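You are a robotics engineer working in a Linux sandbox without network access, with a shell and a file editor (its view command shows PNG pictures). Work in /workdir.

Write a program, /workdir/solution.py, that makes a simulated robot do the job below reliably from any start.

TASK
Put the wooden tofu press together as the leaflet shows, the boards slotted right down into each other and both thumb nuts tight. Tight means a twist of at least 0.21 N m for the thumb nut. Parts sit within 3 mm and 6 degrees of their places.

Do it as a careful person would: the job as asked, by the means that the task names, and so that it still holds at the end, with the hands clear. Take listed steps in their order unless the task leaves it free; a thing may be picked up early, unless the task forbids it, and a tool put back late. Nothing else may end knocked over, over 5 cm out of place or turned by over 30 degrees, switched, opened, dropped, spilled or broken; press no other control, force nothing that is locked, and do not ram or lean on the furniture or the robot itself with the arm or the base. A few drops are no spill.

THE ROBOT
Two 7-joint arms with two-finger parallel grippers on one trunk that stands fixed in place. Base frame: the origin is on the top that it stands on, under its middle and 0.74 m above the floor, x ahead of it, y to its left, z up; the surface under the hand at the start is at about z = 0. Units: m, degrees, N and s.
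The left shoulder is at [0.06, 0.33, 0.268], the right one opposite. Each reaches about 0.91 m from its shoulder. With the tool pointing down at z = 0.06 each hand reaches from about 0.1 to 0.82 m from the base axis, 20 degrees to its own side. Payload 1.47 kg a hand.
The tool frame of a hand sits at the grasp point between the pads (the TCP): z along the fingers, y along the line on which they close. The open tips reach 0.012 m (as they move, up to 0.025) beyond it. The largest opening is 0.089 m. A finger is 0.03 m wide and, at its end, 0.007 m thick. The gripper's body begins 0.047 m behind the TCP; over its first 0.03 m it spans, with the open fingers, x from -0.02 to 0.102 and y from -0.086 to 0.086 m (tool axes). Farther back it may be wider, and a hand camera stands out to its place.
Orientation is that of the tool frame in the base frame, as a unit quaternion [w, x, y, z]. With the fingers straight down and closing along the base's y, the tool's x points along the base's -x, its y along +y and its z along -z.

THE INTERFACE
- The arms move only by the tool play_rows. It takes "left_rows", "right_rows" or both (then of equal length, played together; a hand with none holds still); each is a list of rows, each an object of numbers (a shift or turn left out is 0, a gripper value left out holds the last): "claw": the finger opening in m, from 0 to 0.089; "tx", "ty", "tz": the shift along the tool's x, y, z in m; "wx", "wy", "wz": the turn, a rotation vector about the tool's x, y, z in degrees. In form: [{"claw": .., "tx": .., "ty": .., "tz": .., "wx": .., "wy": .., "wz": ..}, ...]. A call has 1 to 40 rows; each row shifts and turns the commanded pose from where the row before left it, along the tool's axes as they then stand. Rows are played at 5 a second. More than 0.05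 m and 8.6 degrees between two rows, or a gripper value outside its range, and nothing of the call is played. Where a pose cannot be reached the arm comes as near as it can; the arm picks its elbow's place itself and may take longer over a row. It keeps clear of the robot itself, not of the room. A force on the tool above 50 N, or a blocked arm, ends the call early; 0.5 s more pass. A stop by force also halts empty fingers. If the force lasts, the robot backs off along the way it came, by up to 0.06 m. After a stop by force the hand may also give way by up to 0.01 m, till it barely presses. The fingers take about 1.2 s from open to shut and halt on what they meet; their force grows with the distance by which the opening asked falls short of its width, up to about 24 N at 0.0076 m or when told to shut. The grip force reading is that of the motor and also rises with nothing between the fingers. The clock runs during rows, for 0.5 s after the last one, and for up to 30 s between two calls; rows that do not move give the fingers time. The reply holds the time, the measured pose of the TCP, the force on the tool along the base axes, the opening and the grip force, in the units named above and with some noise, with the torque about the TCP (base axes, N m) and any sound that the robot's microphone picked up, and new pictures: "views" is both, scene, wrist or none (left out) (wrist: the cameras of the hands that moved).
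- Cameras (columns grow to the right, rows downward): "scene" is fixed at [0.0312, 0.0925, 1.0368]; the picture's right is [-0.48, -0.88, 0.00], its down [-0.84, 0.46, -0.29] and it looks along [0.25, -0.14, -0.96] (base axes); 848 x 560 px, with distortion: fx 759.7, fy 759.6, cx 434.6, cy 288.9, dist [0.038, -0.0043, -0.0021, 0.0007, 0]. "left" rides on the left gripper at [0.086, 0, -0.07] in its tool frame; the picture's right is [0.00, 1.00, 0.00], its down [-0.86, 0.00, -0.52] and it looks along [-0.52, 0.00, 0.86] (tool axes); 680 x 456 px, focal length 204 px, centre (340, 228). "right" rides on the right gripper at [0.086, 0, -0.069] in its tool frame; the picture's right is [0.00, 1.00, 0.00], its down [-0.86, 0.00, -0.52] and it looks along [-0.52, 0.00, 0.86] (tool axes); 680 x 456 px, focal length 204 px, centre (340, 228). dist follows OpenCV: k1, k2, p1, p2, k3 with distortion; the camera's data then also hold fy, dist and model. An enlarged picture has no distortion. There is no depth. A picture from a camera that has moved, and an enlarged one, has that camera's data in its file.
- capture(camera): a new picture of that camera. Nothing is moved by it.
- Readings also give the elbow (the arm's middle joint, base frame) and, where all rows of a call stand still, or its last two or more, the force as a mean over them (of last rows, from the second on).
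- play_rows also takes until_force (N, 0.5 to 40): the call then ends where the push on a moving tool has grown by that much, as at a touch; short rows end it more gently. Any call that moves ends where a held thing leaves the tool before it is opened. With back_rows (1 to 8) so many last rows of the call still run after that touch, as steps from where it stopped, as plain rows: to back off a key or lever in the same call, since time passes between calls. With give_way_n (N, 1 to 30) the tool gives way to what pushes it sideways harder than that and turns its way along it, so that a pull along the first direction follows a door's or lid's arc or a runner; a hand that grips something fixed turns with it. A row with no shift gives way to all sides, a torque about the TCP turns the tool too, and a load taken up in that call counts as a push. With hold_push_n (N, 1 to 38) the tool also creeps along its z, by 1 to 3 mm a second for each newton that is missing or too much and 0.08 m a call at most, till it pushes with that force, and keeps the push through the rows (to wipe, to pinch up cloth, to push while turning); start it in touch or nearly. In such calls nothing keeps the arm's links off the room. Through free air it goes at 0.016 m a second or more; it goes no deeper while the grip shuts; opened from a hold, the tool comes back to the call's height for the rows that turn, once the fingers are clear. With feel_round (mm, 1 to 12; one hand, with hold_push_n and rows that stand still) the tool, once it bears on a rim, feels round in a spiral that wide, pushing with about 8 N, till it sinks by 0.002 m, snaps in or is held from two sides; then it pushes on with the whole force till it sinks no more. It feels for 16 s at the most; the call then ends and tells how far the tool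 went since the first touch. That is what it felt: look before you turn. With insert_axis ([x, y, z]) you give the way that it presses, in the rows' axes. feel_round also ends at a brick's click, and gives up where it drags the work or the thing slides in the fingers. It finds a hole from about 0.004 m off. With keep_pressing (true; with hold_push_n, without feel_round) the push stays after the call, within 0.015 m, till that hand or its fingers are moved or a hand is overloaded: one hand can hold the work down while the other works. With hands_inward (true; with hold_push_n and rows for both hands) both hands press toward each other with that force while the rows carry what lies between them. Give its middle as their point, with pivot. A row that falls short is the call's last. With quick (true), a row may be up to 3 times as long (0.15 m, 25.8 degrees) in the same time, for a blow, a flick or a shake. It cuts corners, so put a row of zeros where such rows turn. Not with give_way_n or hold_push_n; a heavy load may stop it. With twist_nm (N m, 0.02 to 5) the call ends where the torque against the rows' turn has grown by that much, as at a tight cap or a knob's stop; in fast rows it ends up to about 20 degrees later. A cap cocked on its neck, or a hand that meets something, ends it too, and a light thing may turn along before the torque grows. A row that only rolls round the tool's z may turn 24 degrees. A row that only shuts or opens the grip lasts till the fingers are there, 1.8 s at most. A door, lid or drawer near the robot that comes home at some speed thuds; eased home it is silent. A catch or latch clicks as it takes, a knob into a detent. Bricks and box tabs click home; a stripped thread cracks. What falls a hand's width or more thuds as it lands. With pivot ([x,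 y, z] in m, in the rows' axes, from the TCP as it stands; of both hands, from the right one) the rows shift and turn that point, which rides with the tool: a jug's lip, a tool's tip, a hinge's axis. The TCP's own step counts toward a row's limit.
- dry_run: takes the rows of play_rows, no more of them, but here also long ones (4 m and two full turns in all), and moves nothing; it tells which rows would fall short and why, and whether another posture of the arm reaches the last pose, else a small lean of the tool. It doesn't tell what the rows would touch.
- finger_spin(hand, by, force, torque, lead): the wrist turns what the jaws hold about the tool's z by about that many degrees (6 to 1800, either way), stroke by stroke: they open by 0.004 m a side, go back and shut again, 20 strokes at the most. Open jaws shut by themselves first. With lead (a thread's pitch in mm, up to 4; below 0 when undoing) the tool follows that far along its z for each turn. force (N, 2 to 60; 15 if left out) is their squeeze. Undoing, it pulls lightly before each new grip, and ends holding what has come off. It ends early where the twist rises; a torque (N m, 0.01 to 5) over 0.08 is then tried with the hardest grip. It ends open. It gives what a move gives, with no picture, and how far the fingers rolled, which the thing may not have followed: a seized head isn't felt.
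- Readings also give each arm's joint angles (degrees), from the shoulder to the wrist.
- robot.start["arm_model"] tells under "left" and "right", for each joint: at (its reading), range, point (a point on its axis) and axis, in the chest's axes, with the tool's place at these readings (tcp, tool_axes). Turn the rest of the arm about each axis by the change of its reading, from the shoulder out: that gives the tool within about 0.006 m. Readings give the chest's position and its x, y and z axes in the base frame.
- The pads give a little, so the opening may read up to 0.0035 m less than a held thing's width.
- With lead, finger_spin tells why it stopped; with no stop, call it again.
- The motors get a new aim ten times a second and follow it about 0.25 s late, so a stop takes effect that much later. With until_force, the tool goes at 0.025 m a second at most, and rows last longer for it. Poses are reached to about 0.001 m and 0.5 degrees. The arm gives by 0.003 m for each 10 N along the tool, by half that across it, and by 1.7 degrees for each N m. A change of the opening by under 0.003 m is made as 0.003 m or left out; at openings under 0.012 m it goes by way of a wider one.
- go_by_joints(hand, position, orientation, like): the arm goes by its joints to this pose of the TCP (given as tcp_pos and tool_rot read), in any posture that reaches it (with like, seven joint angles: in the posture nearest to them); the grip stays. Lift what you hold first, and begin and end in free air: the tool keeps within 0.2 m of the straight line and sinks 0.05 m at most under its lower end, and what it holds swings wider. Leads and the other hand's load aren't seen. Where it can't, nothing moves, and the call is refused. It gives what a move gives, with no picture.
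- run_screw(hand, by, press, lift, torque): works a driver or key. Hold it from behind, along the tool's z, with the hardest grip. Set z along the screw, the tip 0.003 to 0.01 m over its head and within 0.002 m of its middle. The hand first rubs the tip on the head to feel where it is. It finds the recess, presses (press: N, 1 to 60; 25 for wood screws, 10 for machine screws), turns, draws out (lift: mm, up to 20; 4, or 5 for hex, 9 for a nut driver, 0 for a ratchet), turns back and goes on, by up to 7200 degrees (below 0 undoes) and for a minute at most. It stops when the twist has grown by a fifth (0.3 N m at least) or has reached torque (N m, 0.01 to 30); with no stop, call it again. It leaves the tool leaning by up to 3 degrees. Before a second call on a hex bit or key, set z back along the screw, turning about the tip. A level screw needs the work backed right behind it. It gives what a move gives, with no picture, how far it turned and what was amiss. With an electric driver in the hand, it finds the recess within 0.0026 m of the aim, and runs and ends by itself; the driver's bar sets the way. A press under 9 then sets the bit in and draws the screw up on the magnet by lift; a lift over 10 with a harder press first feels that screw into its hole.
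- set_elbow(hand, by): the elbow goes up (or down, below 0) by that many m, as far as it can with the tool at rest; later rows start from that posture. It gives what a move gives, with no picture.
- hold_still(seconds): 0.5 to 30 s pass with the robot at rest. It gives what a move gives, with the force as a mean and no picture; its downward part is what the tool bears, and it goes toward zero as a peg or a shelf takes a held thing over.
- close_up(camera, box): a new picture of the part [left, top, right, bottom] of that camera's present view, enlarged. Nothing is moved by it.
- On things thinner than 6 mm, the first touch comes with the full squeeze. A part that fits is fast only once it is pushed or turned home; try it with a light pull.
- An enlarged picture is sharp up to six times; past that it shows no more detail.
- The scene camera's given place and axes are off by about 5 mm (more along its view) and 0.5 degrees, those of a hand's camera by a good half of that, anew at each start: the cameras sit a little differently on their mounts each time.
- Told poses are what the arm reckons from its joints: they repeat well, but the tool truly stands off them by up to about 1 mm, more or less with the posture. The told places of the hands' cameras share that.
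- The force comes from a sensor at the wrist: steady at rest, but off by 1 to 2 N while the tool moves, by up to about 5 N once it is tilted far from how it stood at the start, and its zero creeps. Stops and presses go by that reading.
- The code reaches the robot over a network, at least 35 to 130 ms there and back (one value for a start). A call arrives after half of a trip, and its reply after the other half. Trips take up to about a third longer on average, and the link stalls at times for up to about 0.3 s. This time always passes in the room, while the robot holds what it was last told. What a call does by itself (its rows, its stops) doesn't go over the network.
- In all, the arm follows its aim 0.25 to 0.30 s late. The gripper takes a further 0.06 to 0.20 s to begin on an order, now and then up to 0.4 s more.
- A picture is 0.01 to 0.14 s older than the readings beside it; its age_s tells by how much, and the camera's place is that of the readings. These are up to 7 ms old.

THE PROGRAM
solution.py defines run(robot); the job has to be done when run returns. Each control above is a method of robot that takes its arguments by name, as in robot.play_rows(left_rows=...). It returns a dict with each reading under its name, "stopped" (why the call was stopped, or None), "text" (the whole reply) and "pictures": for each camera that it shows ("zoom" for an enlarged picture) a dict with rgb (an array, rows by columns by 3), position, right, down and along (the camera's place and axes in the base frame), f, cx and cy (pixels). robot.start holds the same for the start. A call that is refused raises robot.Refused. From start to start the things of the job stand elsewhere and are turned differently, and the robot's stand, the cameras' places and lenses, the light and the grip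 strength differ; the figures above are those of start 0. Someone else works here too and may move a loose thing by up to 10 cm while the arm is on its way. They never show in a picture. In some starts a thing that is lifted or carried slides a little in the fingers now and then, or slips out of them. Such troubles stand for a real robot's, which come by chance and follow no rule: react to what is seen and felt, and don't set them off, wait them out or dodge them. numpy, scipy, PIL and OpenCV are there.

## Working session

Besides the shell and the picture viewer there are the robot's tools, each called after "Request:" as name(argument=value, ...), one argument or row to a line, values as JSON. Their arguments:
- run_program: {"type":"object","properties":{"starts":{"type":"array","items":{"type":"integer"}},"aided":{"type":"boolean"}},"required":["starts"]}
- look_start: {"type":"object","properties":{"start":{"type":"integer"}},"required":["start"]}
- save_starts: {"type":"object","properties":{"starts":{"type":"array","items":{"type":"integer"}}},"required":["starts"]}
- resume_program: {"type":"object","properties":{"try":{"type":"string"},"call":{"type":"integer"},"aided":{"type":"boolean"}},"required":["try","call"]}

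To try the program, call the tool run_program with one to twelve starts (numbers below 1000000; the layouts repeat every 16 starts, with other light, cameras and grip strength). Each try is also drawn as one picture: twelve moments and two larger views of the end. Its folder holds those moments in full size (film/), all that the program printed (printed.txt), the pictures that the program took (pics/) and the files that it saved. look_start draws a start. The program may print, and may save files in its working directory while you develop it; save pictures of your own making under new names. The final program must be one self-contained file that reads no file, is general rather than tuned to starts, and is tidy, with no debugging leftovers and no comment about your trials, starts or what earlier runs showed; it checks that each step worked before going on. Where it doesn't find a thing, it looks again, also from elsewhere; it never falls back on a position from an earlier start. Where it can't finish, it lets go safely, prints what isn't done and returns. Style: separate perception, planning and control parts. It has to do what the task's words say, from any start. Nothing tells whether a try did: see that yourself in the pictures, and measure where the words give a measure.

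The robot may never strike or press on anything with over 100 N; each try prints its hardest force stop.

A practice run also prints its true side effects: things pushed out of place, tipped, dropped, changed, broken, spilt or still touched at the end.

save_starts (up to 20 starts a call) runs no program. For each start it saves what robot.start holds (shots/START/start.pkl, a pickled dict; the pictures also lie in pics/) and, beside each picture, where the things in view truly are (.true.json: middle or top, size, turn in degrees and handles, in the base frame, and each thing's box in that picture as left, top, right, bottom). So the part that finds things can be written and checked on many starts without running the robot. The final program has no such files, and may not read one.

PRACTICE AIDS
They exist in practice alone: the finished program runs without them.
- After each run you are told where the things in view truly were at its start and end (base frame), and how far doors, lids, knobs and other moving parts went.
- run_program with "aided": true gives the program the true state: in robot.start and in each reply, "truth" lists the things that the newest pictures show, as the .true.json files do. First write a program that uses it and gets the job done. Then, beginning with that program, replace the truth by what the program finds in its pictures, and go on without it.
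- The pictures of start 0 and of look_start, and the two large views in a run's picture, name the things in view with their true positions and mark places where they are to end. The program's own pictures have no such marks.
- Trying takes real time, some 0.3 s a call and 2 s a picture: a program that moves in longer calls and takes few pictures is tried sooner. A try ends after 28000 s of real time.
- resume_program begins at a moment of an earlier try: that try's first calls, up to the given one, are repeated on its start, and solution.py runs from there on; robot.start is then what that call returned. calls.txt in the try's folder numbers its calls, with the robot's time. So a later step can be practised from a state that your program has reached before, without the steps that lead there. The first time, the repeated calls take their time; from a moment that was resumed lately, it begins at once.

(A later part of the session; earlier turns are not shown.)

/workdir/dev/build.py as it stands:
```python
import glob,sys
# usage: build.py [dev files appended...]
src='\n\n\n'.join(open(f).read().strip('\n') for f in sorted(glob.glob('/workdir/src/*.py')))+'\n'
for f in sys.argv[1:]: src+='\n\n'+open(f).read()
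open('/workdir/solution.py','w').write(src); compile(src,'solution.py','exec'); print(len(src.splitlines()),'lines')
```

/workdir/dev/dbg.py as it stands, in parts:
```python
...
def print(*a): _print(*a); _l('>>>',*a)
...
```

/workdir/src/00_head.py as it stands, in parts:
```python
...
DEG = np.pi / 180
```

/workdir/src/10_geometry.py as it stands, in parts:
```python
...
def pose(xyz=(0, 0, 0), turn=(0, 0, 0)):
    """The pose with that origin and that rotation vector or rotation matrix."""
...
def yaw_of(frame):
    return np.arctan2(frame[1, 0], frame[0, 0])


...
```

```bash
cd /workdir; wc -l runs/024_start48/log.txt; grep -v "see#" runs/024_start48/log.txt | cut -c1-170 | head -150
```

```text
474 runs/024_start48/log.txt
   1    0.0 cal left 0.97 [ 0.27 -0.08  1.44  0.04  0.07 -0.22]
   3    1.3 cal right 0.99 [ 4.36  0.14 -1.1  -0.03  0.15 -0.09]
  20   13.1 SURVEY#1 True [('base', 266.0, 10.0, 79), ('long bo', 404.0, -150.0, 176), ('long bo', 401.0, -192.0, 176), ('short b', 371.0, -343.0, 24), ('short b', 353.0,
  20   13.1 == TAKE drain plate right cost 1.3 [166.97 211.02   0.04] grasp [30.54 -5.  ]
  31   55.0   gripped 57.2 [0.5 0.4 0.3] [-0.19  0.    0.29  0.   -0.03  0.  ]
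  34   59.3 -- FIT drain plate
  43   75.6   lined 13 [ 0.15 -0.04  0.16 -0.08 -0.11 -0.28]
  46   77.5   lined 13 [-0.23 -0.2  -0.11 -0.08  0.02  0.19]
  47   80.5   lowered -3: [-0.33 -0.15  0.39  0.08  0.03  0.2 ] F [-2.  -3.5  7.5] op 57.2
  52   87.9 == TAKE long board right cost 1.2 [ 401.11 -191.64    9.85] grasp [-0.83  5.  ]
  61  109.7   gripped 8.0 [ 0.2 -0.2  0.1] [ 0.2   0.    0.07  0.   -0.08  0.  ]
  64  113.7 -- FIT long board
  71  125.9   lined 26 [ 0.12  0.12 -0.14  0.01 -0.15 -0.13]
  75  129.5   lined 26 [ 0.36  0.09  0.46  0.03 -0.16 -0.18]
  76  132.0   lowered 14: [ 0.39 -0.22 13.36  0.05 -0.32 -0.19] F [ 0.4  0.1 -0.3] op 8.0
  78  135.2   lined 14 [ 0.34  0.1  -0.44 -0.04 -0.25 -0.18]
  81  137.2   lined 14 [-0.09  0.17  0.41 -0.    0.14 -0.  ]
  82  139.2   stop right stopped in row 7 (right hand): the force on the tool changed by as much as was asked; the commanded pose now l F [0.1 0.5 0.1] op 8.0 z 83.4
  82  139.2   lowered -3: [-0.11  0.27  9.71 -0.    0.14 -0.  ] F [0.1 0.5 0.1] op 8.0
  85  141.2   lined 26 [ 0.14  0.   -0.61 -0.06  0.24  0.01]
  87  141.2   lined 26 [ 0.19 -0.02 -0.62 -0.07  0.22 -0.02]
  88  144.3   lowered 14: [ 0.16 -0.02 14.08 -0.07  0.25 -0.  ] F [0.3 0.2 0. ] op 8.0
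  88  144.3   lined 14 [ 0.16 -0.02  0.08 -0.07  0.25 -0.  ]
  90  144.3   lined 14 [-0.09  0.27  0.07 -0.06  0.22  0.02]
  91  147.0   stop right stopped in row 8 (right hand): the force on the tool changed by as much as was asked; the commanded pose now l F [ 0.3 -0.7  0.2] op 8.0 z 82.2
  91  147.0   lowered -3: [-0.04  0.01  8.38 -0.17  0.48 -0.06] F [ 0.3 -0.7  0.2] op 8.0
  95  150.9   lined 26 [ 0.11 -0.15  0.22 -0.08 -0.08  0.  ]
  97  150.9   lined 26 [ 0.02 -0.09  0.29 -0.06 -0.07 -0.09]
  98  153.9   lowered 14: [ 0.07 -0.14 13.49 -0.1  -0.11  0.02] F [ 0.3  0.  -0.2] op 8.0
  98  153.9   lined 14 [ 0.07 -0.14 -0.51 -0.1  -0.11  0.02]
 100  153.9   lined 14 [-0.09  0.07 -0.52 -0.02 -0.13 -0.07]
 101  156.4   stop right stopped in row 7 (right hand): the force on the tool changed by as much as was asked; the commanded pose now l F [ 0.2 -0.9  0.4] op 8.0 z 82.3
 101  156.4   lowered -3: [ 0.03 -0.12  8.48 -0.12  0.35 -0.05] F [ 0.2 -0.9  0.4] op 8.0
 104  158.3 >>> Setback: the long board does not go in.
 117  166.1 SURVEY#50 True [('base', 267.0, 10.0, 79), ('long bo', 404.0, -150.0, 176), ('short b', 368.0, -348.0, 25), ('short b', 351.0, -309.0, 25), ('plunger', 421.0,
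 117  166.1 -- FIT long board
 129  201.2   lined 26 [ 0.15 -0.52 -0.09  0.06 -0.09  0.04]
 137  211.3   lined 26 [-0.64 -0.39 -0.02 -0.07  0.29  0.02]
 138  213.7   lowered 14: [-0.7  -0.1  14.58 -0.07  0.29  0.02] F [ 0.6 -0.1 -0.1] op 8.0
 139  215.2   lined 14 [ 0.03 -0.02  0.18  0.07 -0.27  0.1 ]
 141  215.2   lined 14 [ 0.18  0.09 -0.    0.07 -0.22 -0.06]
 142  218.8   lowered -3: [-0.12  0.54  0.5  -0.07  0.08  0.03] F [-1.4 -3.1  7.3] op 8.0
 147  225.7 == TAKE long board right cost 0.0 [ 404.35 -149.91    9.91] grasp [0. 0.]
 156  241.3   gripped 8.0 [ 0.5 -0.4 -0.2] [-0.01  0.    0.57  0.   -0.34  0.  ]
 159  245.2 -- FIT long board
 165  255.8   lined 26 [ 0.14 -0.15  0.76 -0.15  0.02  0.07]
 170  260.9   lined 26 [ 0.09  0.11 -0.03 -0.11  0.09 -0.01]
 171  263.3   lowered 14: [ 0.05 -0.21 13.77 -0.11  0.09 -0.01] F [ 0.4 -0.5 -0.3] op 8.0
 171  263.3   lined 14 [ 0.05 -0.21 -0.23 -0.11  0.09 -0.01]
 179  273.2   lined 14 [ 0.21  0.45  0.55  0.01 -0.18 -0.25]
 180  276.3   stop right stopped in row 13 (right hand): the force on the tool changed by as much as was asked; the commanded pose now  F [ 0.3 -0.4  0.7] op 8.0 z 72.3
 180  276.3   lowered -3: [-0.14 -0.19 -0.25 -0.09  0.05 -0.34] F [ 0.3 -0.4  0.7] op 8.0
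 185  283.0 == TAKE short board right cost 3.2 [ 351.   -309.43   10.1 ] grasp [55.5  0. ]
 194  299.6   gripped 8.0 [ 0.2 -0.2  0.2] [-0.98  0.    0.37  0.   -0.02  0.  ]
 197  303.5 -- FIT short board
 204  313.7   lined 54 [-0.04  0.16 -0.25 -0.02  0.43  0.03]
 207  315.6   lined 54 [ 0.25 -0.18  0.09  0.14 -0.09  0.04]
 208  319.8   lowered 29: [ 0.23 -0.08 28.39  0.14 -0.09  0.04] F [ 0.6 -0.2 -0.3] op 8.0
 208  319.8   lined 29 [ 0.23 -0.08 -0.61  0.14 -0.09  0.04]
 211  321.7   lined 29 [ 0.13  0.02 -0.33  0.14 -0.12  0.01]
 212  323.5   stop right stopped in row 6 (right hand): the force on the tool changed by as much as was asked; the commanded pose now l F [ 0.4 -0.2 -0.5] op 8.0 z 92.5
 212  323.5   lowered -3: [ 0.11 -0.4  22.87  0.14 -0.12  0.01] F [ 0.4 -0.2 -0.5] op 8.0
 220  334.7   lined 54 [-0.28 -0.34  0.2  -0.32 -0.14  0.03]
 222  334.7   lined 54 [ 0.12 -0.25  0.1  -0.34 -0.14 -0.02]
 223  339.2   lowered 29: [ 0.98  0.27 27.84 -0.32 -0.19  0.02] F [ 0.5 -0.3 -0.1] op 8.0
 225  342.4   lined 29 [ 0.3   0.3  -0.01  0.25 -0.13  0.02]
 227  342.4   lined 29 [ 0.46  0.01  0.24  0.18 -0.1  -0.04]
 228  347.6   stop right stopped in row 21 (right hand): the force on the tool changed by as much as was asked; the commanded pose now  F [ 0.5 -0.2  0.6] op 8.0 z 69.8
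 228  347.6   lowered -3: [ 0.07  0.11  0.37  0.25 -0.13 -0.02] F [ 0.5 -0.2  0.6] op 8.0
 233  355.0 == TAKE short board right cost 1.9 [ 368.42 -347.65   10.1 ] grasp [55.5  0. ]
 243  371.5   gripped 8.0 [ 0.7 -0.4  0.1] [-0.1   0.   -0.17  0.    0.09  0.  ]
 246  375.4 -- FIT short board
 253  386.0   lined 54 [-0.11 -0.13  0.25  0.03 -0.31 -0.08]
 256  387.8   lined 54 [ 0.18  0.1   0.25  0.05 -0.32 -0.05]
 257  392.0   lowered 29: [ 0.3   0.02 28.65  0.05 -0.32 -0.05] F [ 0.7 -0.4  0. ] op 8.0
 257  392.0   lined 29 [ 0.3   0.02 -0.35  0.05 -0.32 -0.05]
 259  392.0   lined 29 [ 0.14 -0.09 -0.37 -0.01 -0.28 -0.19]
 260  397.4   stop right stopped in row 23 (right hand): the force on the tool changed by as much as was asked; the commanded pose now  F [ 0.7 -0.4  0.4] op 8.0 z 70.1
 260  397.4   lowered -3: [ 0.38  0.02  0.36  0.01 -0.31 -0.04] F [ 0.7 -0.4  0.4] op 8.0
 265  404.8 == TAKE plunger left cost 0.0 [420.91 218.25  -0.06] grasp [0. 0.]
 266  406.8   swing failed right [25. -2.  1. 82.  1. 95. 32.] [[ 80.  -5. -80.  45.   0. 130.   0.]]
 268  410.5   swing failed right [ 52.  -2. -59.  46.   4. 129.  -3.] [[ 80.  -5. -80.  45.   0. 130.   0.]]
 279  429.6   gripped 22.0 [-0.2 -0.4 -0.1] [-0.12  0.    0.03  0.    0.08  0.  ]
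 282  433.5 -- FIT plunger
 291  447.0   lined 42 [ 0.08 -0.24 -0.31 -0.23  0.14 -0.11]
 293  447.0   lined 42 [ 0.07 -0.18 -0.19 -0.21  0.09 -0.08]
 294  454.1   lowered -3: [-0.62 -0.78 -0.1   0.05 -0.14 -0.08] F [-1.3 -0.9  5.9] op 22.0
 299  461.1 == TAKE press bar left cost 0.0 [449.06  -5.09   0.06] grasp [0. 0.]
 308  477.9   gripped 28.1 [-0.1 -0.1 -0.1] [-0.25  0.    0.05  0.   -0.15  0.  ]
 310  481.2   stop left stopped in row 7 (left hand): the held thing left the tool; the commanded pose is now the measured one F [-0.1 -0.3  0. ] op 0.0 z 141.6
 310  481.2 >>> Setback: the press bar is not between the fingers.
 323  486.7 SURVEY#135 True [('base', 264.0, 5.0, 79), ('press b', 425.0, -15.0, 87), ('buffer', 339.0, 237.0, 0), ('buffer', 210.0, 298.0, 0), ('thumb n', 147.0, -217.0,
 323  486.7 == TAKE press bar right cost 0.0 [424.66 -14.81   0.06] grasp [0. 0.]
 333  518.3   gripped 28.1 [ 0.8 -0.3  0.2] [ 0.51  0.   -0.39  0.    0.07  0.  ]
 336  522.7 -- FIT press bar
 347  536.3   lined 44 [ 0.77 -0.02  0.15 -0.13 -0.38 -0.19]
 355  546.1   lined 44 [-0.03  0.18  0.62  0.02 -0.11  0.23]
 356  553.2   lowered -3: [-0.49  0.37 -0.79 -0.09  0.12  0.16] F [-1.3 -1.2  6.1] op 28.1
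 361  559.9 == TAKE buffer left cost 0.1 [339.37 237.38  -0.  ] grasp [0. 0.]
 373  581.8   gripped 21.6 [-0.3 -0.3  0. ] [-0.28  0.    0.46  0.    0.32  0.  ]
 376  585.8 -- FIT buffer
 382  591.9   lined 30 [-0.16  0.24  0.18  0.03  0.15 -0.01]
 384  591.9   lined 30 [ 0.03 -0.23  0.22  0.02 -0.07  0.  ]
 385  597.5   lowered -3: [-0.83 -0.64 -0.98 -0.05 -0.02 -0.01] F [ 1.  -0.4  2.5] op 21.6
 389  601.5 >>> Setback: the base is not where it was.
 389  601.5 == TAKE buffer right cost 0.4 [209.97 298.13   0.01] grasp [0. 0.]
 402  625.9   gripped 21.6 [ 0.4 -0.5  0.5] [-0.4   0.    0.12  0.    0.11  0.  ]
 405  630.3 -- FIT buffer
 412  638.3   lined 30 [-0.2  -0.2  -0.33 -0.45 -0.22  0.03]
 414  638.3   lined 30 [-0.18 -0.13 -0.37 -0.33 -0.16 -0.  ]
 415  643.8   lowered -3: [-0.5  -1.   -1.37 -0.3  -0.18  0.02] F [ 0.  -1.1  3.6] op 21.6
 420  649.4 == TAKE thumb nut left cost 0.2 [ 212.37 -162.39   -0.  ] grasp [0. 0.]
 421  653.2   swing failed right [30. -0.  2. 80. -0. 95. -8.] [[ 80.  -5. -80.  45.   0. 130.   0.]]
 433  674.2   gripped 30.8 [-0.3 -0.3  0. ] [-0.57  0.   -0.82  0.    0.33  0.  ]
 436  678.3 -- FIT thumb nut
 442  685.0   lined 14 [0.12 0.42 0.05 0.05 0.02 0.01]
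 444  685.0   lined 14 [-0.01  0.29 -0.16  0.05 -0.02  0.  ]
 445  687.3   stop left stopped in row 7 (left hand): the force on the tool changed by as much as was asked; the commanded pose now li F [-0.3 -0.5  0.6] op 30.8 z 160.5
 445  687.3   lowered -3: [-0.46 -0.58  7.64 -0.09 -0.04  0.01] F [-0.3 -0.5  0.6] op 30.8
 542 1075.3   stop left the twist at the wrist rose to the torque asked for F [-0.7 -0.2 -0.3] op 46.7 z 153.0
 542 1075.3   spin stop at 25
 551 1084.4   twist 0.040 yaw -11.1 op 44.0 [-0.6 -0.3 -0.3]
 560 1091.9   twist 0.132 yaw -14.7 op 32.0 [-1.1  0.3  0.2]
 567 1097.3   twist 0.189 yaw -16.6 op 32.0 [ 0.1 -1.  -0.2]
 574 1102.8   twist 0.172 yaw -18.5 op 32.0 [-0.6 -0.3 -0.5]
 587 1113.6   twist 0.170 yaw -32.7 op 31.2 [ 0.1 -1.4 -0.6]
 594 1119.0   twist 0.149 yaw -34.6 op 30.8 [-0.9 -0.5 -0.4]
 601 1124.5   twist 0.188 yaw -36.5 op 30.8 [-0.8 -1.2 -0.4]
 608 1129.9   twist 0.248 yaw -38.5 op 30.8 [-1.7 -1.4 -0.5]
 615 1135.3   twist 0.265 yaw -40.5 op 30.8 [-1.5  0.2 -0.7]
 622 1140.7   twist 0.248 yaw -42.3 op 30.8 [-1.2 -0.3 -0.4]
 629 1146.1   twist 0.169 yaw -44.7 op 30.8 [-0.5  1.1 -0.5]
 636 1151.6   twist 0.232 yaw -46.5 op 30.8 [-0.9 -1.2 -0.5]
 643 1157.0   twist 0.238 yaw -48.4 op 30.8 [-1.6  1.4 -0.5]
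 650 1162.5   twist 0.246 yaw -50.6 op 31.2 [-1.6  0.3 -0.6]
 657 1168.0   twist 0.235 yaw -52.4 op 31.2 [-0.8 -1.1 -0.4]
 664 1173.5   twist 0.223 yaw -54.6 op 31.2 [-1.4 -1.  -0.2]
 671 1179.1   twist 0.197 yaw -56.5 op 31.2 [-0.7 -0.1 -0.4]
 678 1184.5   twist 0.290 yaw -58.3 op 31.2 [-2.2 -0.7 -0.3]
 685 1190.0   twist 0.178 yaw -60.6 op 31.2 [-0.6  0.5 -0.2]
 692 1195.4   twist 0.278 yaw -62.4 op 31.2 [-2.  -0.7 -0.6]
 699 1200.8   twist 0.290 yaw -64.3 op 31.2 [-1.8 -0.2 -0.5]
 708 1207.9   twist 0.235 yaw -70.7 op 31.2 [-1.2 -0.2 -0.6]
 715 1214.1   twist 0.201 yaw -72.5 op 31.2 [-1.3  0.1 -0.4]
 722 1219.5   twist 0.240 yaw -74.5 op 31.2 [-1.   0.3 -1.2]
 729 1225.0   twist 0.220 yaw -76.4 op 31.2 [-2.  -0.4 -0.3]
 736 1230.4   twist 0.230 yaw -78.6 op 31.2 [-0.6  0.2 -1.2]
 743 1235.8   twist 0.248 yaw -80.3 op 31.2 [-2.7 -0.6 -0.2]
 750 1241.2   twist 0.251 yaw -82.5 op 31.2 [-0.5  1.2 -1.4]
 759 1248.3   twist 0.274 yaw -88.5 op 31.2 [-2.   0.3 -0.4]
```

View /workdir/runs/024_start48/film.png

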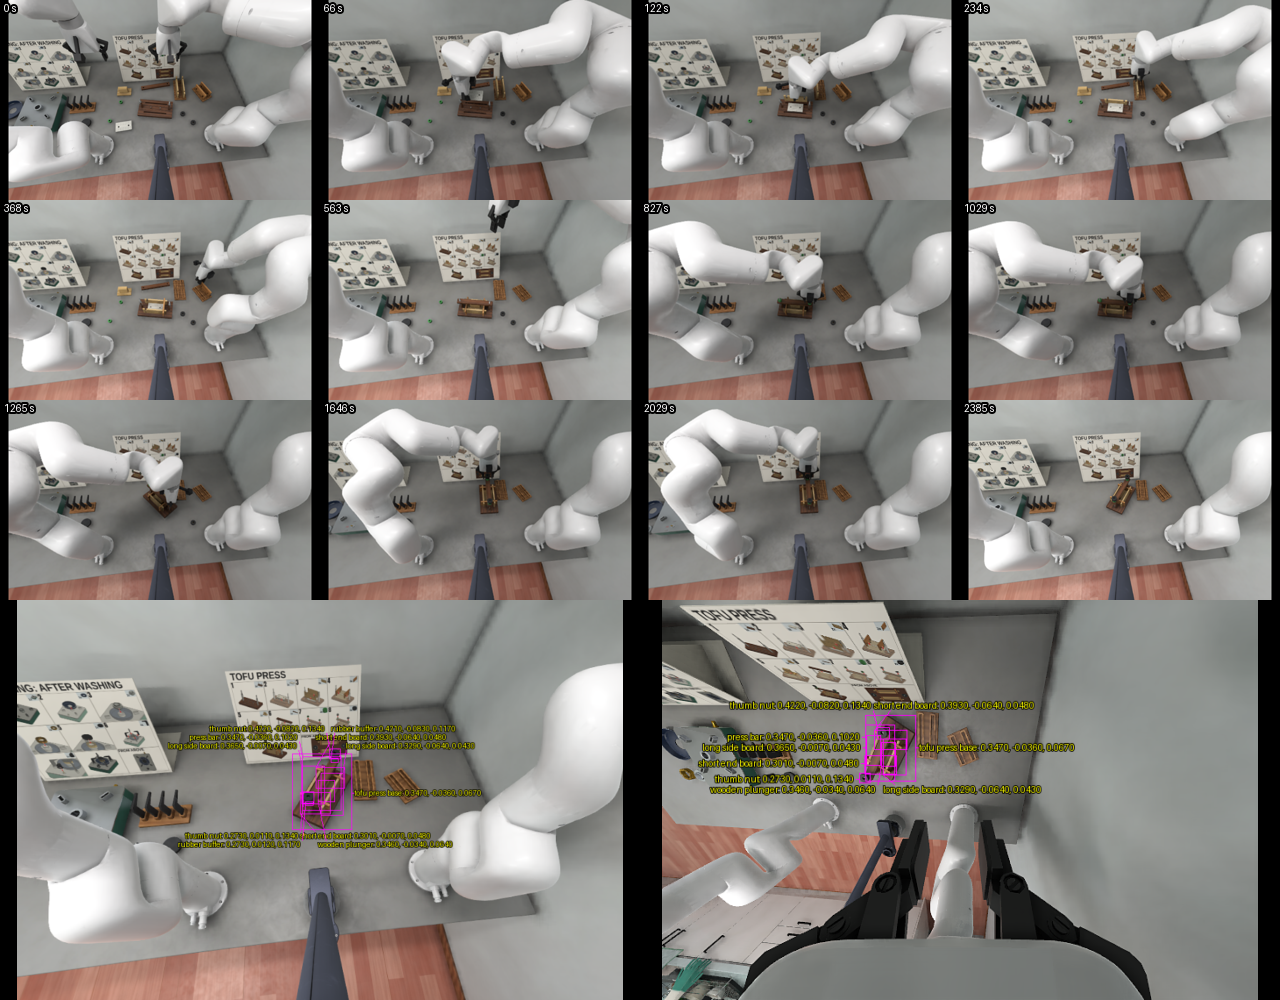

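```bash
cd /workdir; grep -v "see#" runs/024_start48/log.txt | cut -c1-150 | tail -n +151 | awk 'NR%2==0 || !/twist/' | head -70; grep "see#" runs/024_start48/log.txt | sed -n 1,75p | cut -c13-120
```

```text
 773 1259.1   twist 0.248 yaw -92.3 op 31.2 [-1.9  0.4 -0.3]
 789 1271.5   twist 0.295 yaw -100.6 op 31.6 [-0.6  1.  -1.5]
 806 1291.8   twist 0.256 yaw -12.5 op 31.6 [-0.7  2.5 -0.1]
 821 1303.5   twist 0.221 yaw -18.8 op 31.6 [ 1.2  3.1 -0.6]
 835 1314.3   twist 0.226 yaw -22.5 op 32.0 [0.5 4.6 0.6]
 854 1329.0   twist 0.157 yaw -36.8 op 30.8 [ 1.2  3.8 -0.1]
 868 1340.0   twist 0.140 yaw -40.9 op 30.8 [0.3 3.5 0.4]
 884 1352.4   twist 0.187 yaw -48.8 op 31.2 [ 0.4  1.2 -0.5]
 900 1364.8   twist 0.150 yaw -56.6 op 31.2 [-1.7  0.6  0.1]
 916 1378.1   twist 0.219 yaw -65.0 op 31.2 [-0.4  0.5 -0.9]
 930 1388.9   twist 0.107 yaw -68.6 op 31.2 [-0.5  0.3 -0.1]
 944 1399.8   twist 0.269 yaw -72.8 op 31.6 [-0.2  0.8 -0.4]
 958 1410.7   twist 0.192 yaw -76.8 op 31.6 [-0.3  0.6 -0.3]
 973 1422.3   twist 0.154 yaw -82.9 op 32.0 [-0.5  0.5 -0.4]
 992 1437.1   twist 0.249 yaw -96.6 op 30.8 [-1.   0.9 -0.5]
1009 1457.3   twist 0.020 yaw -10.6 op 44.8 [-0.3 -0.1 -0.1]
1024 1469.5   twist 0.235 yaw -14.3 op 31.2 [1.3 3.1 0.6]
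1039 1481.1   twist 0.315 yaw -20.1 op 31.2 [ 2.4  1.8 -0.1]
1053 1492.0   twist 0.317 yaw -24.2 op 31.6 [0.9 4.4 1.6]
1067 1502.9   twist 0.265 yaw -28.2 op 31.6 [1.5 3.2 0.4]
1081 1513.9   twist 0.257 yaw -32.5 op 32.0 [ 0.3  2.5 -0.3]
1099 1528.8   twist 0.219 yaw -44.6 op 31.2 [-0.2  0.3 -0.1]
1113 1539.6   twist 0.211 yaw -48.5 op 30.8 [-1.3 -0.3  0. ]
1124 1549.0 >>> Setback: the base is not where it was.
1124 1549.0 == TAKE thumb nut left cost 0.3 [ 147.26 -216.97   -0.01] grasp [0. 0.]
1129 1558.7 >>> Setback: the thumb nut is not where it was.
1142 1565.9 SURVEY#189 True [('base', 336.0, -81.0, -2), ('thumb n', 148.0, -216.0, -11), ('leaflet', 606.0, 21.0, -91), ('long ra', 404.0, -182.0, -2
1142 1565.9 == TAKE thumb nut left cost 0.4 [ 147.86 -216.21   -0.01] grasp [0. 0.]
1152 1601.9   gripped 30.8 [-0.4 -0.3  0. ] [ 0.08  0.   -0.08  0.    0.    0.  ]
1155 1606.1 -- FIT thumb nut
1162 1614.6   lined 14 [-0.24 -0.37  0.41 -0.26 -0.    0.01]
1164 1614.6   lined 14 [ 0.14 -0.39  0.09 -0.38 -0.09 -0.  ]
1165 1617.1   stop left stopped in row 8 (left hand): the force on the tool changed by as much as was asked; the commanded pose now li F [-0.1 -0.2  0
1165 1617.1   lowered -3: [-0.76 -0.3   7.19 -0.32 -0.09 -0.  ] F [-0.1 -0.2  0.5] op 30.8
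1262 2003.9   spin stop at 25
1279 2019.8   twist 0.113 yaw -3.4 op 32.0 [ 0.  -3.1 -0.5]
1293 2030.7   twist 0.145 yaw -7.3 op 32.0 [ 1.2 -0.4 -0.3]
1312 2045.4   twist 0.165 yaw -21.6 op 31.2 [-0.3 -1.  -0.4]
1326 2056.2   twist 0.175 yaw -25.3 op 30.8 [ 2.4 -0.9 -0.4]
1340 2067.1   twist 0.223 yaw -29.5 op 30.8 [-0.4 -0.1 -0.3]
1354 2078.1   twist 0.181 yaw -33.4 op 30.8 [ 0.6 -1.3 -0.5]
1368 2088.9   twist 0.192 yaw -37.5 op 31.2 [-1.7 -2.6 -0.4]
1382 2099.8   twist 0.183 yaw -41.5 op 31.2 [-4.2  0.   0.5]
1397 2111.4   twist 0.218 yaw -47.5 op 31.2 [-3.2 -1.4  0.7]
1411 2122.2   twist 0.230 yaw -51.4 op 31.2 [ 0.  -1.  -0.5]
1425 2133.1   twist 0.262 yaw -55.4 op 31.6 [-0.2 -0.5 -0.6]
1439 2143.9   twist 0.234 yaw -59.3 op 31.6 [ 0.2  0.3 -0.7]
1453 2154.7   twist 0.172 yaw -63.3 op 32.0 [-0.2  0.4 -0.7]
1472 2169.4   twist 0.149 yaw -77.7 op 30.8 [-1.  -0.1  0. ]
1486 2180.3   twist 0.222 yaw -81.4 op 30.8 [ 0.  -2.2 -1.1]
1500 2191.1   twist 0.127 yaw -85.4 op 31.2 [-0.7 -0.4 -0.9]
1515 2202.7   twist 0.213 yaw -91.5 op 31.2 [-3.1 -1.4 -0.7]
1532 2222.3   twist 0.297 yaw -3.6 op 31.6 [ 0.1 -3.4  0.3]
1546 2233.1   twist 0.272 yaw -7.5 op 31.6 [ 1.8 -3.1 -0.7]
1560 2244.0   twist 0.223 yaw -11.7 op 32.0 [ 1.2 -2.8 -0.8]
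1574 2254.8   twist 0.233 yaw -15.4 op 32.0 [ 0.  -2.1 -0.9]
1592 2268.8   twist 0.118 yaw -27.5 op 30.8 [-0.4  0.4 -0.1]
1606 2279.6   twist 0.296 yaw -31.3 op 30.8 [-1.2 -1.4 -0.8]
1620 2290.4   twist 0.254 yaw -35.3 op 31.2 [-3.1 -0.6 -0.8]
1636 2302.8   twist 0.260 yaw -43.6 op 31.2 [-3.9 -0.3 -1. ]
1650 2314.1   twist 0.269 yaw -47.2 op 31.6 [-4.6  0.  -0.1]
1664 2324.9   twist 0.282 yaw -51.3 op 31.6 [-2.9 -0.9 -0.9]
1678 2335.7   twist 0.239 yaw -55.7 op 32.0 [-1.8 -1.3 -0.8]
1697 2351.2   twist 0.221 yaw -69.6 op 31.2 [-0.7 -1.2 -1. ]
1712 2362.8   twist 0.283 yaw -75.5 op 30.8 [-2.1 -0.6 -0.9]
1727 2374.4   twist 0.321 yaw -81.6 op 31.2 [-0.8 -0.8 -1. ]
1731 2378.6 >>> Setback: the base is not where it was.
1734 2384.2   swing failed left [ 54.  -2. -61.  46.   5. 130.  -3.] [[ 80.  -5. -80.  45.   0. 130.   0.]]
1735 2385.4 >>> The press is together.
1735 2385.4 real 2216 s
  see#2 loose s0.99 w0.99 n188 [ 3.66 -2.78  0.57  0.    0.    0.05]
  see#3 loose s0.97 w0.95 n184 [-0.1  -0.25 -0.18  0.    0.   -0.02]
  see#4 held0.5 s0.89 w0.74 n142 [-0.19 -0.07  0.    0.   -0.05  0.04]
  see#5 held6.0 s0.91 w0.77 n144 [-0.21 -0.07  0.02 -0.   -0.06  0.04]
  see#6 base s0.97 w0.94 n641 [ 0.24  0.03  0.93 -0.02 -0.02  0.02]
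  see#7 held0.5 s1.00 w1.00 n140 [ 0.13 -0.05 -0.07  0.01 -0.16  0.01]
  see#8 held6.0 s1.00 w1.00 n140 [ 0.28  0.01 -0.07  0.02 -0.16 -0.02]
  see#9 base s0.89 w0.79 n499 [-0.16 -0.08  0.46 -0.06  0.04  0.09]
  see#10 held0.5 s0.95 w0.70 n110 [ 0.04 -0.04 -0.15 -0.01 -0.03  0.01]
  see#11 held6.0 s0.96 w0.75 n111 [-0.06  0.01 -0.11 -0.01  0.14  0.01]
  see#12 base s0.87 w0.65 n445 [ 0.25  0.12  0.04 -0.04  0.03  0.01]
  see#13 seated s1.00 w1.00 n170 [-0.38 -0.01  0.3   0.07  0.03  0.13]
  see#14 base s0.91 w0.53 n684 [-0.34  0.11 -0.25 -0.08 -0.01 -0.05]
  see#15 loose s0.96 w0.92 n183 [ 0.83 -0.26  0.13  0.    0.   -0.03]
  see#16 loose s0.92 w0.83 n199 [ 0.16  0.32  0.39  0.    0.   -0.13]
  see#17 held0.5 s0.92 w0.86 n159 [ 0.17  0.02 -0.04 -0.12  0.11 -0.04]
  see#18 held6.0 s0.90 w0.84 n155 [ 0.27  0.04 -0.16 -0.13  0.21 -0.04]
  see#19 base s0.94 w0.84 n433 [ 0.53 -0.22 -0.29 -0.01 -0.04 -0.06]
  see#20 held0.5 s0.99 w0.98 n343 [ 0.08 -0.03 -0.04  0.02  0.05 -0.12]
  see#21 held6.0 s0.99 w0.99 n344 [-0.02  0.02 -0.05  0.06 -0.01 -0.09]
  see#22 base s0.93 w0.67 n541 [-0.04  0.68  0.06 -0.   -0.04  0.09]
  see#23 held0.5 s0.98 w0.99 n339 [ 0.1  -0.04 -0.   -0.01  0.04 -0.08]
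  see#24 held6.0 s0.98 w0.99 n341 [ 0.04  0.    0.02 -0.02  0.02  0.03]
  see#25 base s0.92 w0.58 n497 [-0.47 -0.57  0.26 -0.   -0.04  0.02]
  see#26 held0.5 s0.99 w0.99 n344 [ 0.05 -0.01  0.03  0.01  0.01 -0.11]
  see#27 held6.0 s0.99 w0.99 n344 [-0.06  0.04  0.06  0.   -0.03 -0.04]
  see#28 base s0.91 w0.51 n466 [-0.06  0.09 -0.19  0.01 -0.01  0.02]
  see#29 held0.5 s0.98 w0.98 n341 [ 0.09 -0.09  0.12  0.08  0.13 -0.13]
  see#30 held6.0 s0.98 w0.98 n341 [ 0.09 -0.06  0.11  0.07  0.19 -0.03]
  see#31 base s0.93 w0.60 n513 [ 0.36 -0.09  0.03 -0.   -0.03  0.01]
  see#32 held0.5 s0.99 w0.99 n345 [ 0.06 -0.1   0.07  0.08  0.12 -0.11]
  see#33 held6.0 s0.99 w0.99 n345 [ 0.02 -0.03 -0.05  0.02  0.07  0.02]
  see#34 base s0.95 w0.67 n519 [-0.01  0.01  0.06 -0.01 -0.05  0.  ]
  see#35 held0.5 s0.99 w0.99 n346 [ 0.06 -0.06  0.01  0.07  0.12 -0.14]
  see#36 held6.0 s0.99 w0.99 n346 [ 0.06  0.03 -0.08  0.02  0.07 -0.03]
  see#37 base s0.94 w0.63 n485 [-0.28  0.24  0.07 -0.   -0.05 -0.  ]
  see#38 held0.5 s0.97 w0.94 n333 [ 0.21 -0.1   0.09  0.06  0.37 -0.11]
  see#39 held6.0 s0.98 w0.99 n336 [ 0.35 -0.03  0.03 -0.01  0.47  0.04]
  see#40 base s0.92 w0.56 n495 [ 0.2  -0.37 -0.02 -0.01 -0.04 -0.01]
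  see#41 held0.5 s0.98 w0.97 n338 [ 0.18 -0.12  0.06  0.08  0.34 -0.13]
  see#42 held6.0 s0.98 w0.98 n336 [ 0.19 -0.01 -0.03  0.02  0.22 -0.01]
  see#43 base s0.95 w0.68 n523 [-0.09  0.04 -0.05 -0.01 -0.05 -0.  ]
  see#44 held0.5 s0.99 w0.99 n341 [ 0.15 -0.08  0.07  0.05  0.31 -0.13]
  see#45 held6.0 s0.99 w0.99 n341 [ 0.17  0.04 -0.01 -0.02  0.21  0.  ]
  see#46 base s0.94 w0.61 n484 [-0.18  0.11 -0.    0.01 -0.04  0.01]
  see#47 held0.5 s0.96 w0.95 n331 [ 0.21 -0.13  0.05  0.09  0.43 -0.14]
  see#48 held6.0 s0.98 w0.99 n337 [ 0.36 -0.03 -0.    0.03  0.5  -0.  ]
  see#49 base s0.93 w0.61 n502 [ 0.12  0.19  0.09 -0.01 -0.05  0.01]
  see#51 base s0.96 w0.88 n446 [ 0.12  0.06  0.65  0.   -0.02  0.04]
  see#52 held0.5 s0.70 w0.55 n242 [ 0.42 -0.09  0.22  0.1   0.1  -0.1 ]
  see#53 held6.0 s0.99 w0.99 n332 [ 0.29  0.06  5.84 -0.02  0.64  0.  ]
  see#54 base s0.93 w0.68 n539 [ 0.2   0.26  0.25 -0.   -0.04  0.04]
  see#55 held0.5 s0.71 w0.53 n240 [ 0.08  0.06 -0.11  0.02  0.11 -0.02]
  see#56 held6.0 s0.98 w0.98 n322 [-0.05  0.04  6.21 -0.04  0.39  0.02]
  see#57 base s0.95 w0.70 n525 [-0.34  0.2   0.03  0.   -0.06  0.  ]
  see#58 held0.5 s0.98 w0.99 n324 [-0.09 -0.03 -0.02  0.02 -0.05 -0.01]
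  see#59 held6.0 s0.98 w0.99 n324 [-0.13 -0.03 -0.    0.02 -0.08 -0.01]
  see#60 base s0.94 w0.59 n510 [ 0.19  0.11  0.2  -0.   -0.04 -0.  ]
  see#61 seated s0.97 w0.96 n427 [ 0.24  0.41 -0.07  0.02 -0.16 -0.08]
  see#62 base s0.96 w0.83 n560 [-0.08 -0.29 -0.18  0.02 -0.02 -0.02]
  see#63 loose s0.99 w0.99 n226 [ 0.89 -0.37  0.09  0.    0.   -0.13]
  see#64 loose s0.96 w0.83 n207 [ 0.17 -0.03  0.3   0.    0.    0.05]
  see#65 held0.5 s0.89 w0.81 n149 [-0.2  -0.13 -0.02  0.07  0.04 -0.09]
  see#66 held6.0 s0.89 w0.81 n148 [-0.12 -0.13 -0.09  0.07  0.09 -0.08]
  see#67 base s0.92 w0.87 n356 [ 0.42  0.    0.31 -0.02 -0.07  0.02]
  see#68 held0.5 s0.98 w0.92 n326 [-0.1  -0.08 -0.08  0.02  0.01 -0.14]
  see#69 held6.0 s0.98 w0.93 n327 [ 0.1   0.03 -0.13 -0.02 -0.02 -0.05]
  see#70 base s0.87 w0.61 n283 [-0.12  0.19  0.34 -0.01 -0.05 -0.1 ]
  see#71 held0.5 s0.97 w0.93 n323 [ 0.09 -0.03 -0.2  -0.02  0.09 -0.11]
  see#72 held6.0 s0.97 w0.94 n324 [ 0.27  0.06 -0.25 -0.03  0.15  0.02]
  see#73 base s0.80 w0.41 n254 [-0.15 -0.27  0.21 -0.02 -0.08  0.05]
  see#74 held0.5 s0.97 w0.95 n325 [ 0.04 -0.13 -0.19  0.05  0.12 -0.1 ]
  see#75 held6.0 s0.97 w0.92 n325 [ 0.07 -0.08 -0.11  0.07  0.1   0.  ]
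  see#76 base s0.83 w0.43 n250 [-0.51 -0.04 -0.09 -0.04  0.01  0.32]
  see#77 seated s0.98 w0.98 n430 [-0.12  0.18 -0.54 -0.01 -0.06 -0.33]
```

```bash
cd /workdir; python3 - <<'E'
import cv2,glob,numpy as np
d='runs/024_start48/d/'
ims=[cv2.imread(glob.glob(d+'%03d_*'%k)[0]) for k in (28,26)]
cv2.imwrite('pics/a.png',np.vstack(ims))
E
grep "see#" runs/024_start48/log.txt | sed -n 76,220p | cut -c13-120 | grep -v "held6" | awk '{printf "%s | ", $0; if (NR%2==0) print ""}' | tr -s ' '
```

```text
 see#78 base s0.85 w0.58 n293 [ 0.74 -0.06 -0.2 -0.03 -0.08 -0.3 ] | see#79 loose s0.92 w0.93 n121 [-2.66 -4.06 -0.31 0. 0. -0.28] | 
 see#80 loose s0.93 w0.92 n100 [-0.38 0.09 0.7 0. 0. 0.08] | see#81 held0.5 s1.00 w1.00 n41 [ 0.02 0.07 -0.06 -0. 0.03 -0.06] | 
 see#83 base s0.90 w0.87 n479 [-0.74 0.26 -0.04 0.03 0.05 -0.1 ] | see#84 held0.5 s0.99 w0.90 n69 [ 0.19 0.04 0.06 -0.02 0.07 -0.02] | 
 see#86 base s0.82 w0.77 n394 [ 0.07 -0.04 -0.05 0.01 0.04 -0.01] | see#87 held0.5 s0.94 w0.62 n77 [ 0.61 0. 0.24 -0.01 0.11 0. ] | 
 see#89 base s0.81 w0.76 n338 [ 0.05 0.32 -0.29 0.01 0.04 -0.04] | see#90 held0.5 s0.96 w0.86 n77 [ 0.06 0.04 0.13 -0.01 0.08 -0.01] | 
 see#92 base s0.74 w0.69 n282 [ 0.04 -0.23 0.33 0.01 0.05 0.04] | see#93 held0.5 s0.96 w0.74 n79 [ 0.65 0.06 0.23 -0. 0.11 -0.04] | 
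 see#95 base s0.79 w0.75 n332 [-0.14 0.04 -0.08 0.01 0.04 0.01] | see#96 held0.5 s0.97 w0.89 n78 [-0.07 0.04 0.18 -0. 0.06 -0.02] | 
 see#98 base s0.80 w0.75 n338 [ 0.16 0.27 0.11 0. 0.04 -0.01] | see#99 held0.5 s0.95 w0.76 n78 [-0.02 0.05 0.13 0. 0.06 -0.03] | 
 see#101 base s0.73 w0.69 n280 [-0.22 -0.18 -0.24 0.01 0.06 0.05] | see#102 seated s1.00 w1.00 n260 [-0.24 0.3 -0.02 0.29 0.19 0.13] | 
 see#103 base s0.82 w0.83 n390 [ 0.18 0.03 0.17 0.03 0.05 -0.01] | see#104 loose s0.83 w0.84 n117 [-2.67 -3.88 -0.45 0. 0. -0.26] | 
 see#105 loose s0.88 w0.87 n94 [-0.24 -0.17 0.6 0. 0. 0.09] | see#106 held0.5 s0.83 w0.62 n35 [-0.39 0.17 -0.07 -0. -0.03 -0.11] | 
 see#108 base s0.91 w0.87 n449 [-0.11 -0.16 0.17 0. 0.02 0.02] | see#109 held0.5 s1.00 w1.00 n78 [-0.39 0.18 -0.18 -0.01 0.01 -0.09] | 
 see#111 base s0.82 w0.76 n349 [-0.06 0.01 -0.11 -0.02 0. 0. ] | see#112 held0.5 s0.99 w0.88 n85 [-0.47 0.22 -0.24 -0.02 -0.01 -0.1 ] | 
 see#114 base s0.73 w0.67 n275 [-0.05 -0.03 0.06 -0.01 -0.01 -0.03] | see#115 held0.5 s0.98 w0.87 n82 [-0.53 0.17 -0.15 0.01 0. -0.11] | 
 see#117 base s0.63 w0.57 n222 [ 0.12 0.2 -0.09 0.01 -0.03 -0. ] | see#118 seated s1.00 w1.00 n260 [-0.08 0.09 -0.04 0.19 0.14 -0.11] | 
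 see#119 base s0.81 w0.82 n364 [-0. 0.04 0.27 -0.01 -0.01 0. ] | see#120 loose s0.82 w0.77 n203 [ 4. -1.28 -0.21 0. 0. -0.04] | 
 see#121 loose s0.86 w0.68 n179 [ 0.12 -0.71 0.14 0. 0. -0.2 ] | see#122 held0.5 s0.84 w0.77 n140 [ 0.03 0.2 -0.01 -0.24 -0.09 -0.05] | 
 see#124 base s0.64 w0.47 n138 [ 1.89 1.35 0.03 0.01 -0.01 0.29] | see#125 held0.5 s0.74 w0.77 n247 [ 0.2 0.17 -0.15 -0.22 -0.15 -0.06] | 
 see#127 base s0.87 w0.79 n338 [-1.16 -0.43 -0.23 0.03 -0.02 -0.03] | see#128 held0.5 s0.90 w0.82 n300 [ 0.2 0.2 -0.08 -0.22 -0.21 -0.07] | 
 see#130 base s0.85 w0.71 n329 [-0. -0.02 -0.19 0.03 -0. -0.02] | see#131 seated s0.98 w0.98 n277 [ 0.48 -0.37 -0.26 0.07 -1.24 -0.08] | 
 see#132 base s0.91 w0.81 n419 [-0.01 0.01 -0.24 0.07 -0.02 -0.01] | see#133 loose s0.97 w0.87 n214 [ 3.4 -1.24 -0.07 0. 0. 0.1 ] | 
 see#134 loose s0.95 w0.85 n210 [-0.48 -0.76 0.49 0. 0. 0.01] | see#136 loose s0.94 w0.85 n206 [-4.08 1.57 0.18 0. 0. -0.13] | 
 see#137 loose s0.93 w0.73 n204 [ 0.42 -0.22 0.19 0. 0. -0.02] | see#138 held0.5 s0.92 w0.78 n171 [-0.11 -0.06 -0.22 0. 0.15 -0.19] | 
 see#140 base s0.97 w0.93 n138 [ 5.98 -1.85 0.92 0. -0.01 -0.18] | see#141 held0.5 s0.88 w0.69 n247 [-0.09 -0.09 -0.01 0. 0.03 -0.23] | 
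 see#143 base s1.00 w1.00 n266 [ 0.18 0.03 0.39 0. -0.01 0.03] | see#144 held0.5 s0.88 w0.59 n268 [-0.1 -0.09 -0.19 0. 0.12 -0.18] | 
 see#146 base s1.00 w1.00 n270 [-0.25 0.33 0.11 0. -0.01 0.01] | see#147 seated s0.97 w0.97 n378 [-0.94 0.88 -2.27 -0.1 -0.77 0.03] | 
 see#148 base s0.84 w0.60 n382 [ 0.06 -0.33 -0.29 -0.04 -0.03 -0.02] | see#149 loose s0.89 w0.85 n189 [ 4.17 -1.85 0.08 0. 0. 0. ] | 
 see#150 loose s0.94 w0.93 n186 [-0.33 -0.12 0.32 0. 0. 0. ] | see#151 held0.5 s0.70 w0.54 n102 [-0.21 -0.13 0.11 -0.04 0.08 0. ] | 
 see#153 base s0.82 w0.76 n239 [ 0.4 1.82 -0.25 0.03 -0.01 0.09] | see#154 held0.5 s0.84 w0.66 n245 [-0.24 -0.15 0.12 -0.07 0.16 0. ] | 
 see#156 base s0.79 w0.47 n267 [ 0.32 -0.17 0.03 0.09 -0.02 0.15] | see#157 held0.5 s0.82 w0.62 n242 [-0.28 -0.12 0.16 -0.05 0.07 0. ] | 
 see#159 base s0.91 w0.46 n215 [-0.09 0.34 -0.07 0.03 -0.01 -0.1 ] | see#160 seated s0.80 w0.82 n231 [-1.34 -0.08 -0.08 0.09 0.03 0. ] | 
 see#161 base s0.77 w0.39 n256 [ 0.03 -0.11 -0.23 0.02 -0.01 -0.05] | see#162 loose s0.91 w0.88 n194 [-2.85 -3.91 0.43 0. 0. 0. ] | 
 see#163 loose s0.93 w0.92 n186 [-0.18 0.03 0.12 0. 0. 0. ] | see#164 held0.5 s0.79 w0.71 n117 [-0.34 -0.06 -0.01 0.02 0.08 0. ] | 
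 see#166 base s0.89 w0.85 n248 [-1.1 -1.89 0.22 -0.03 0.01 -0.12] | see#167 held0.5 s0.89 w0.83 n262 [-0.75 -0.02 0.07 -0.02 0.1 -0. ] | 
 see#169 base s0.84 w0.47 n273 [-0.1 -0.02 -0.21 -0.05 0.03 0.05] | see#170 held0.5 s0.93 w0.90 n274 [-0.74 -0.03 0.06 -0.01 0.13 -0. ] | 
 see#172 base s0.94 w0.96 n207 [ 0.05 0.09 0.04 -0.04 0.01 -0.05] | see#173 seated s0.88 w0.88 n289 [-0.92 -0.78 0.26 0.07 0.24 0. ] | 
 see#174 base s0.83 w0.41 n266 [-0.07 0.11 0.08 -0.06 0.01 0.03] | see#175 loose s0.80 w0.76 n198 [ 2.19 -0.44 -0.07 0. 0. -2.66] | 
 see#176 loose s0.77 w0.71 n172 [-0.7 -0.21 0.04 0. 0. -0.08] | see#177 held0.5 s0.77 w0.72 n150 [-0.09 -0.07 -0.22 -0.19 -0.07 -0.16] | 
 see#179 base s0.84 w0.64 n279 [-0.1 1.87 -0.75 -0.02 0.03 0.13] | see#180 held0.5 s0.74 w0.70 n245 [-0.05 -0.06 -0.26 -0.2 -0.09 -0.06] | 
 see#182 base s0.81 w0.54 n278 [-0.14 -0.17 -0.52 -0.01 0.03 0. ] | see#183 held0.5 s0.77 w0.72 n302 [-0.06 -0.04 -0.23 -0.29 -0.01 0.07] | 
 see#185 base s0.84 w0.74 n265 [-0.11 0.21 0.18 -0. -0. 0.01] | see#186 seated s0.80 w0.79 n396 [ 0.1 0.34 -0.18 -0.02 -0.22 7.45] | 
 see#187 base s0.09 w0.05 n33 [ 0.29 1.11 0.03 -0. 0. -0.22] | see#188 loose s0.26 w0.23 n65 [-0.45 -1.35 0.01 0. 0. -3.81] | 
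 see#190 loose s0.67 w0.64 n167 [ 0.54 -0.67 -0.39 0. 0. -10.13] | see#191 loose s0.79 w0.72 n177 [-0.05 -0.47 0.2 0. 0. -0.09] | 
 see#192 held0.5 s0.77 w0.73 n149 [-0.09 -0.06 -0.13 -0.21 -0.01 0.08] | see#194 base s0.88 w0.78 n204 [-2.14 0.4 0.49 -0.01 0.01 0.25] | 
 see#195 held0.5 s0.76 w0.70 n294 [-0.07 -0.06 -0.13 -0.2 0. -0.1 ] | see#197 base s0.86 w0.62 n208 [ 0.21 -0.04 -0.13 -0. 0.03 -0.04] | 
 see#198 held0.5 s0.78 w0.71 n302 [-0.16 -0.08 -0.09 -0.13 -0.08 0.31] | see#200 base s0.97 w0.94 n180 [ 0.29 -0.06 0.28 0. 0.01 0.05] | 
 see#201 seated s0.79 w0.76 n388 [ 1.35 -2.01 -0.21 0.02 -0.31 13.69] | see#202 base s0.17 w0.14 n62 [ 0.23 -4.92 -0.09 0. 0. -0.67] | 
```

View /workdir/pics/a.png

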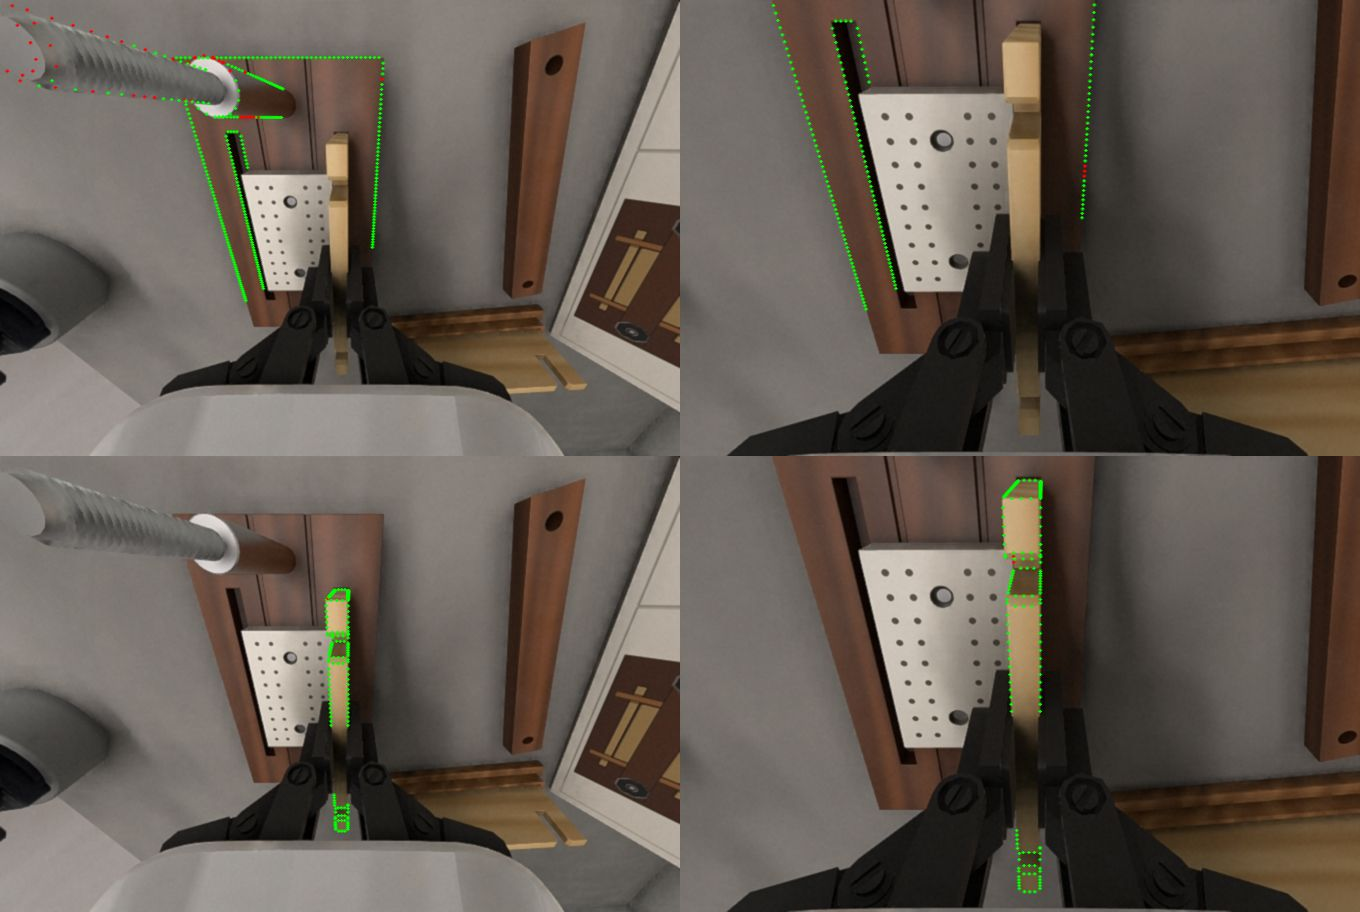

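```bash
cd /workdir; sed -n '443,448p' runs/024_start48/calls.txt; cat > dev/e1.py <<'E'
np.set_printoptions(precision=2,suppress=True,linewidth=200)
def run(robot):
    s=robot.start; h='left'; st={}
    def rd(r):
        w,*xyz=r[h+'_tool_rot']; st['T']=pose(r[h+'_tcp_pos'],Rotation.from_quat([*xyz,w]).as_matrix()); st['r']=r; return r
    def play(rows,**k): return rd(robot.play_rows(left_rows=rows,**k))
    def show(tag,tr=False):
        r=st['r']; x=''
        if tr: x=[(t['name'][:5],t['centre'],t['yaw']) for t in robot.capture(camera='left')['truth'] if t['name']=='tofu press base' or (t['name']=='thumb nut' and t['centre'][2]>.1)]
        print(tag,'t%.0f'%r['time_s'],st['T'][:3,3]*1e3,'yaw %.1f'%(yaw_of(st['T'])/DEG),r[h+'_force'],'tz',r[h+'_wrist_torque'][2],'op %.1f'%(r[h+'_gripper_width']*1e3),(r.get('stopped') or '')[:60],x)
    rd(s); show('start',True)
    play([{'wz':9.,'tz':.00012}]*10+[{}]); show('first')
    play([{'claw':.04},{}]+[{'wz':-22.5}]*4+[{'tz':.0029}]*2+[{}]); show('back',True)
    for k in range(30):
        r=play([{'claw':0.}]+[{'wz':22.5}]*4+[{}],twist_nm=.12); show('s%d'%k,k%6==5 or bool(r['stopped']))
        if r['stopped']: break
        play([{'claw':.04}]+[{'wz':-22.5}]*4+[{}])
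    play([{'claw':.04},{}]); show('open',True)
E
python3 dev/build.py dev/e1.py
```

```text
443 685.0 s close_up
444 685.1 s close_up
445 687.3 s play_rows
446 694.5 s finger_spin
447 695.8 s play_rows
448 701.2 s play_rows
1987 lines
```

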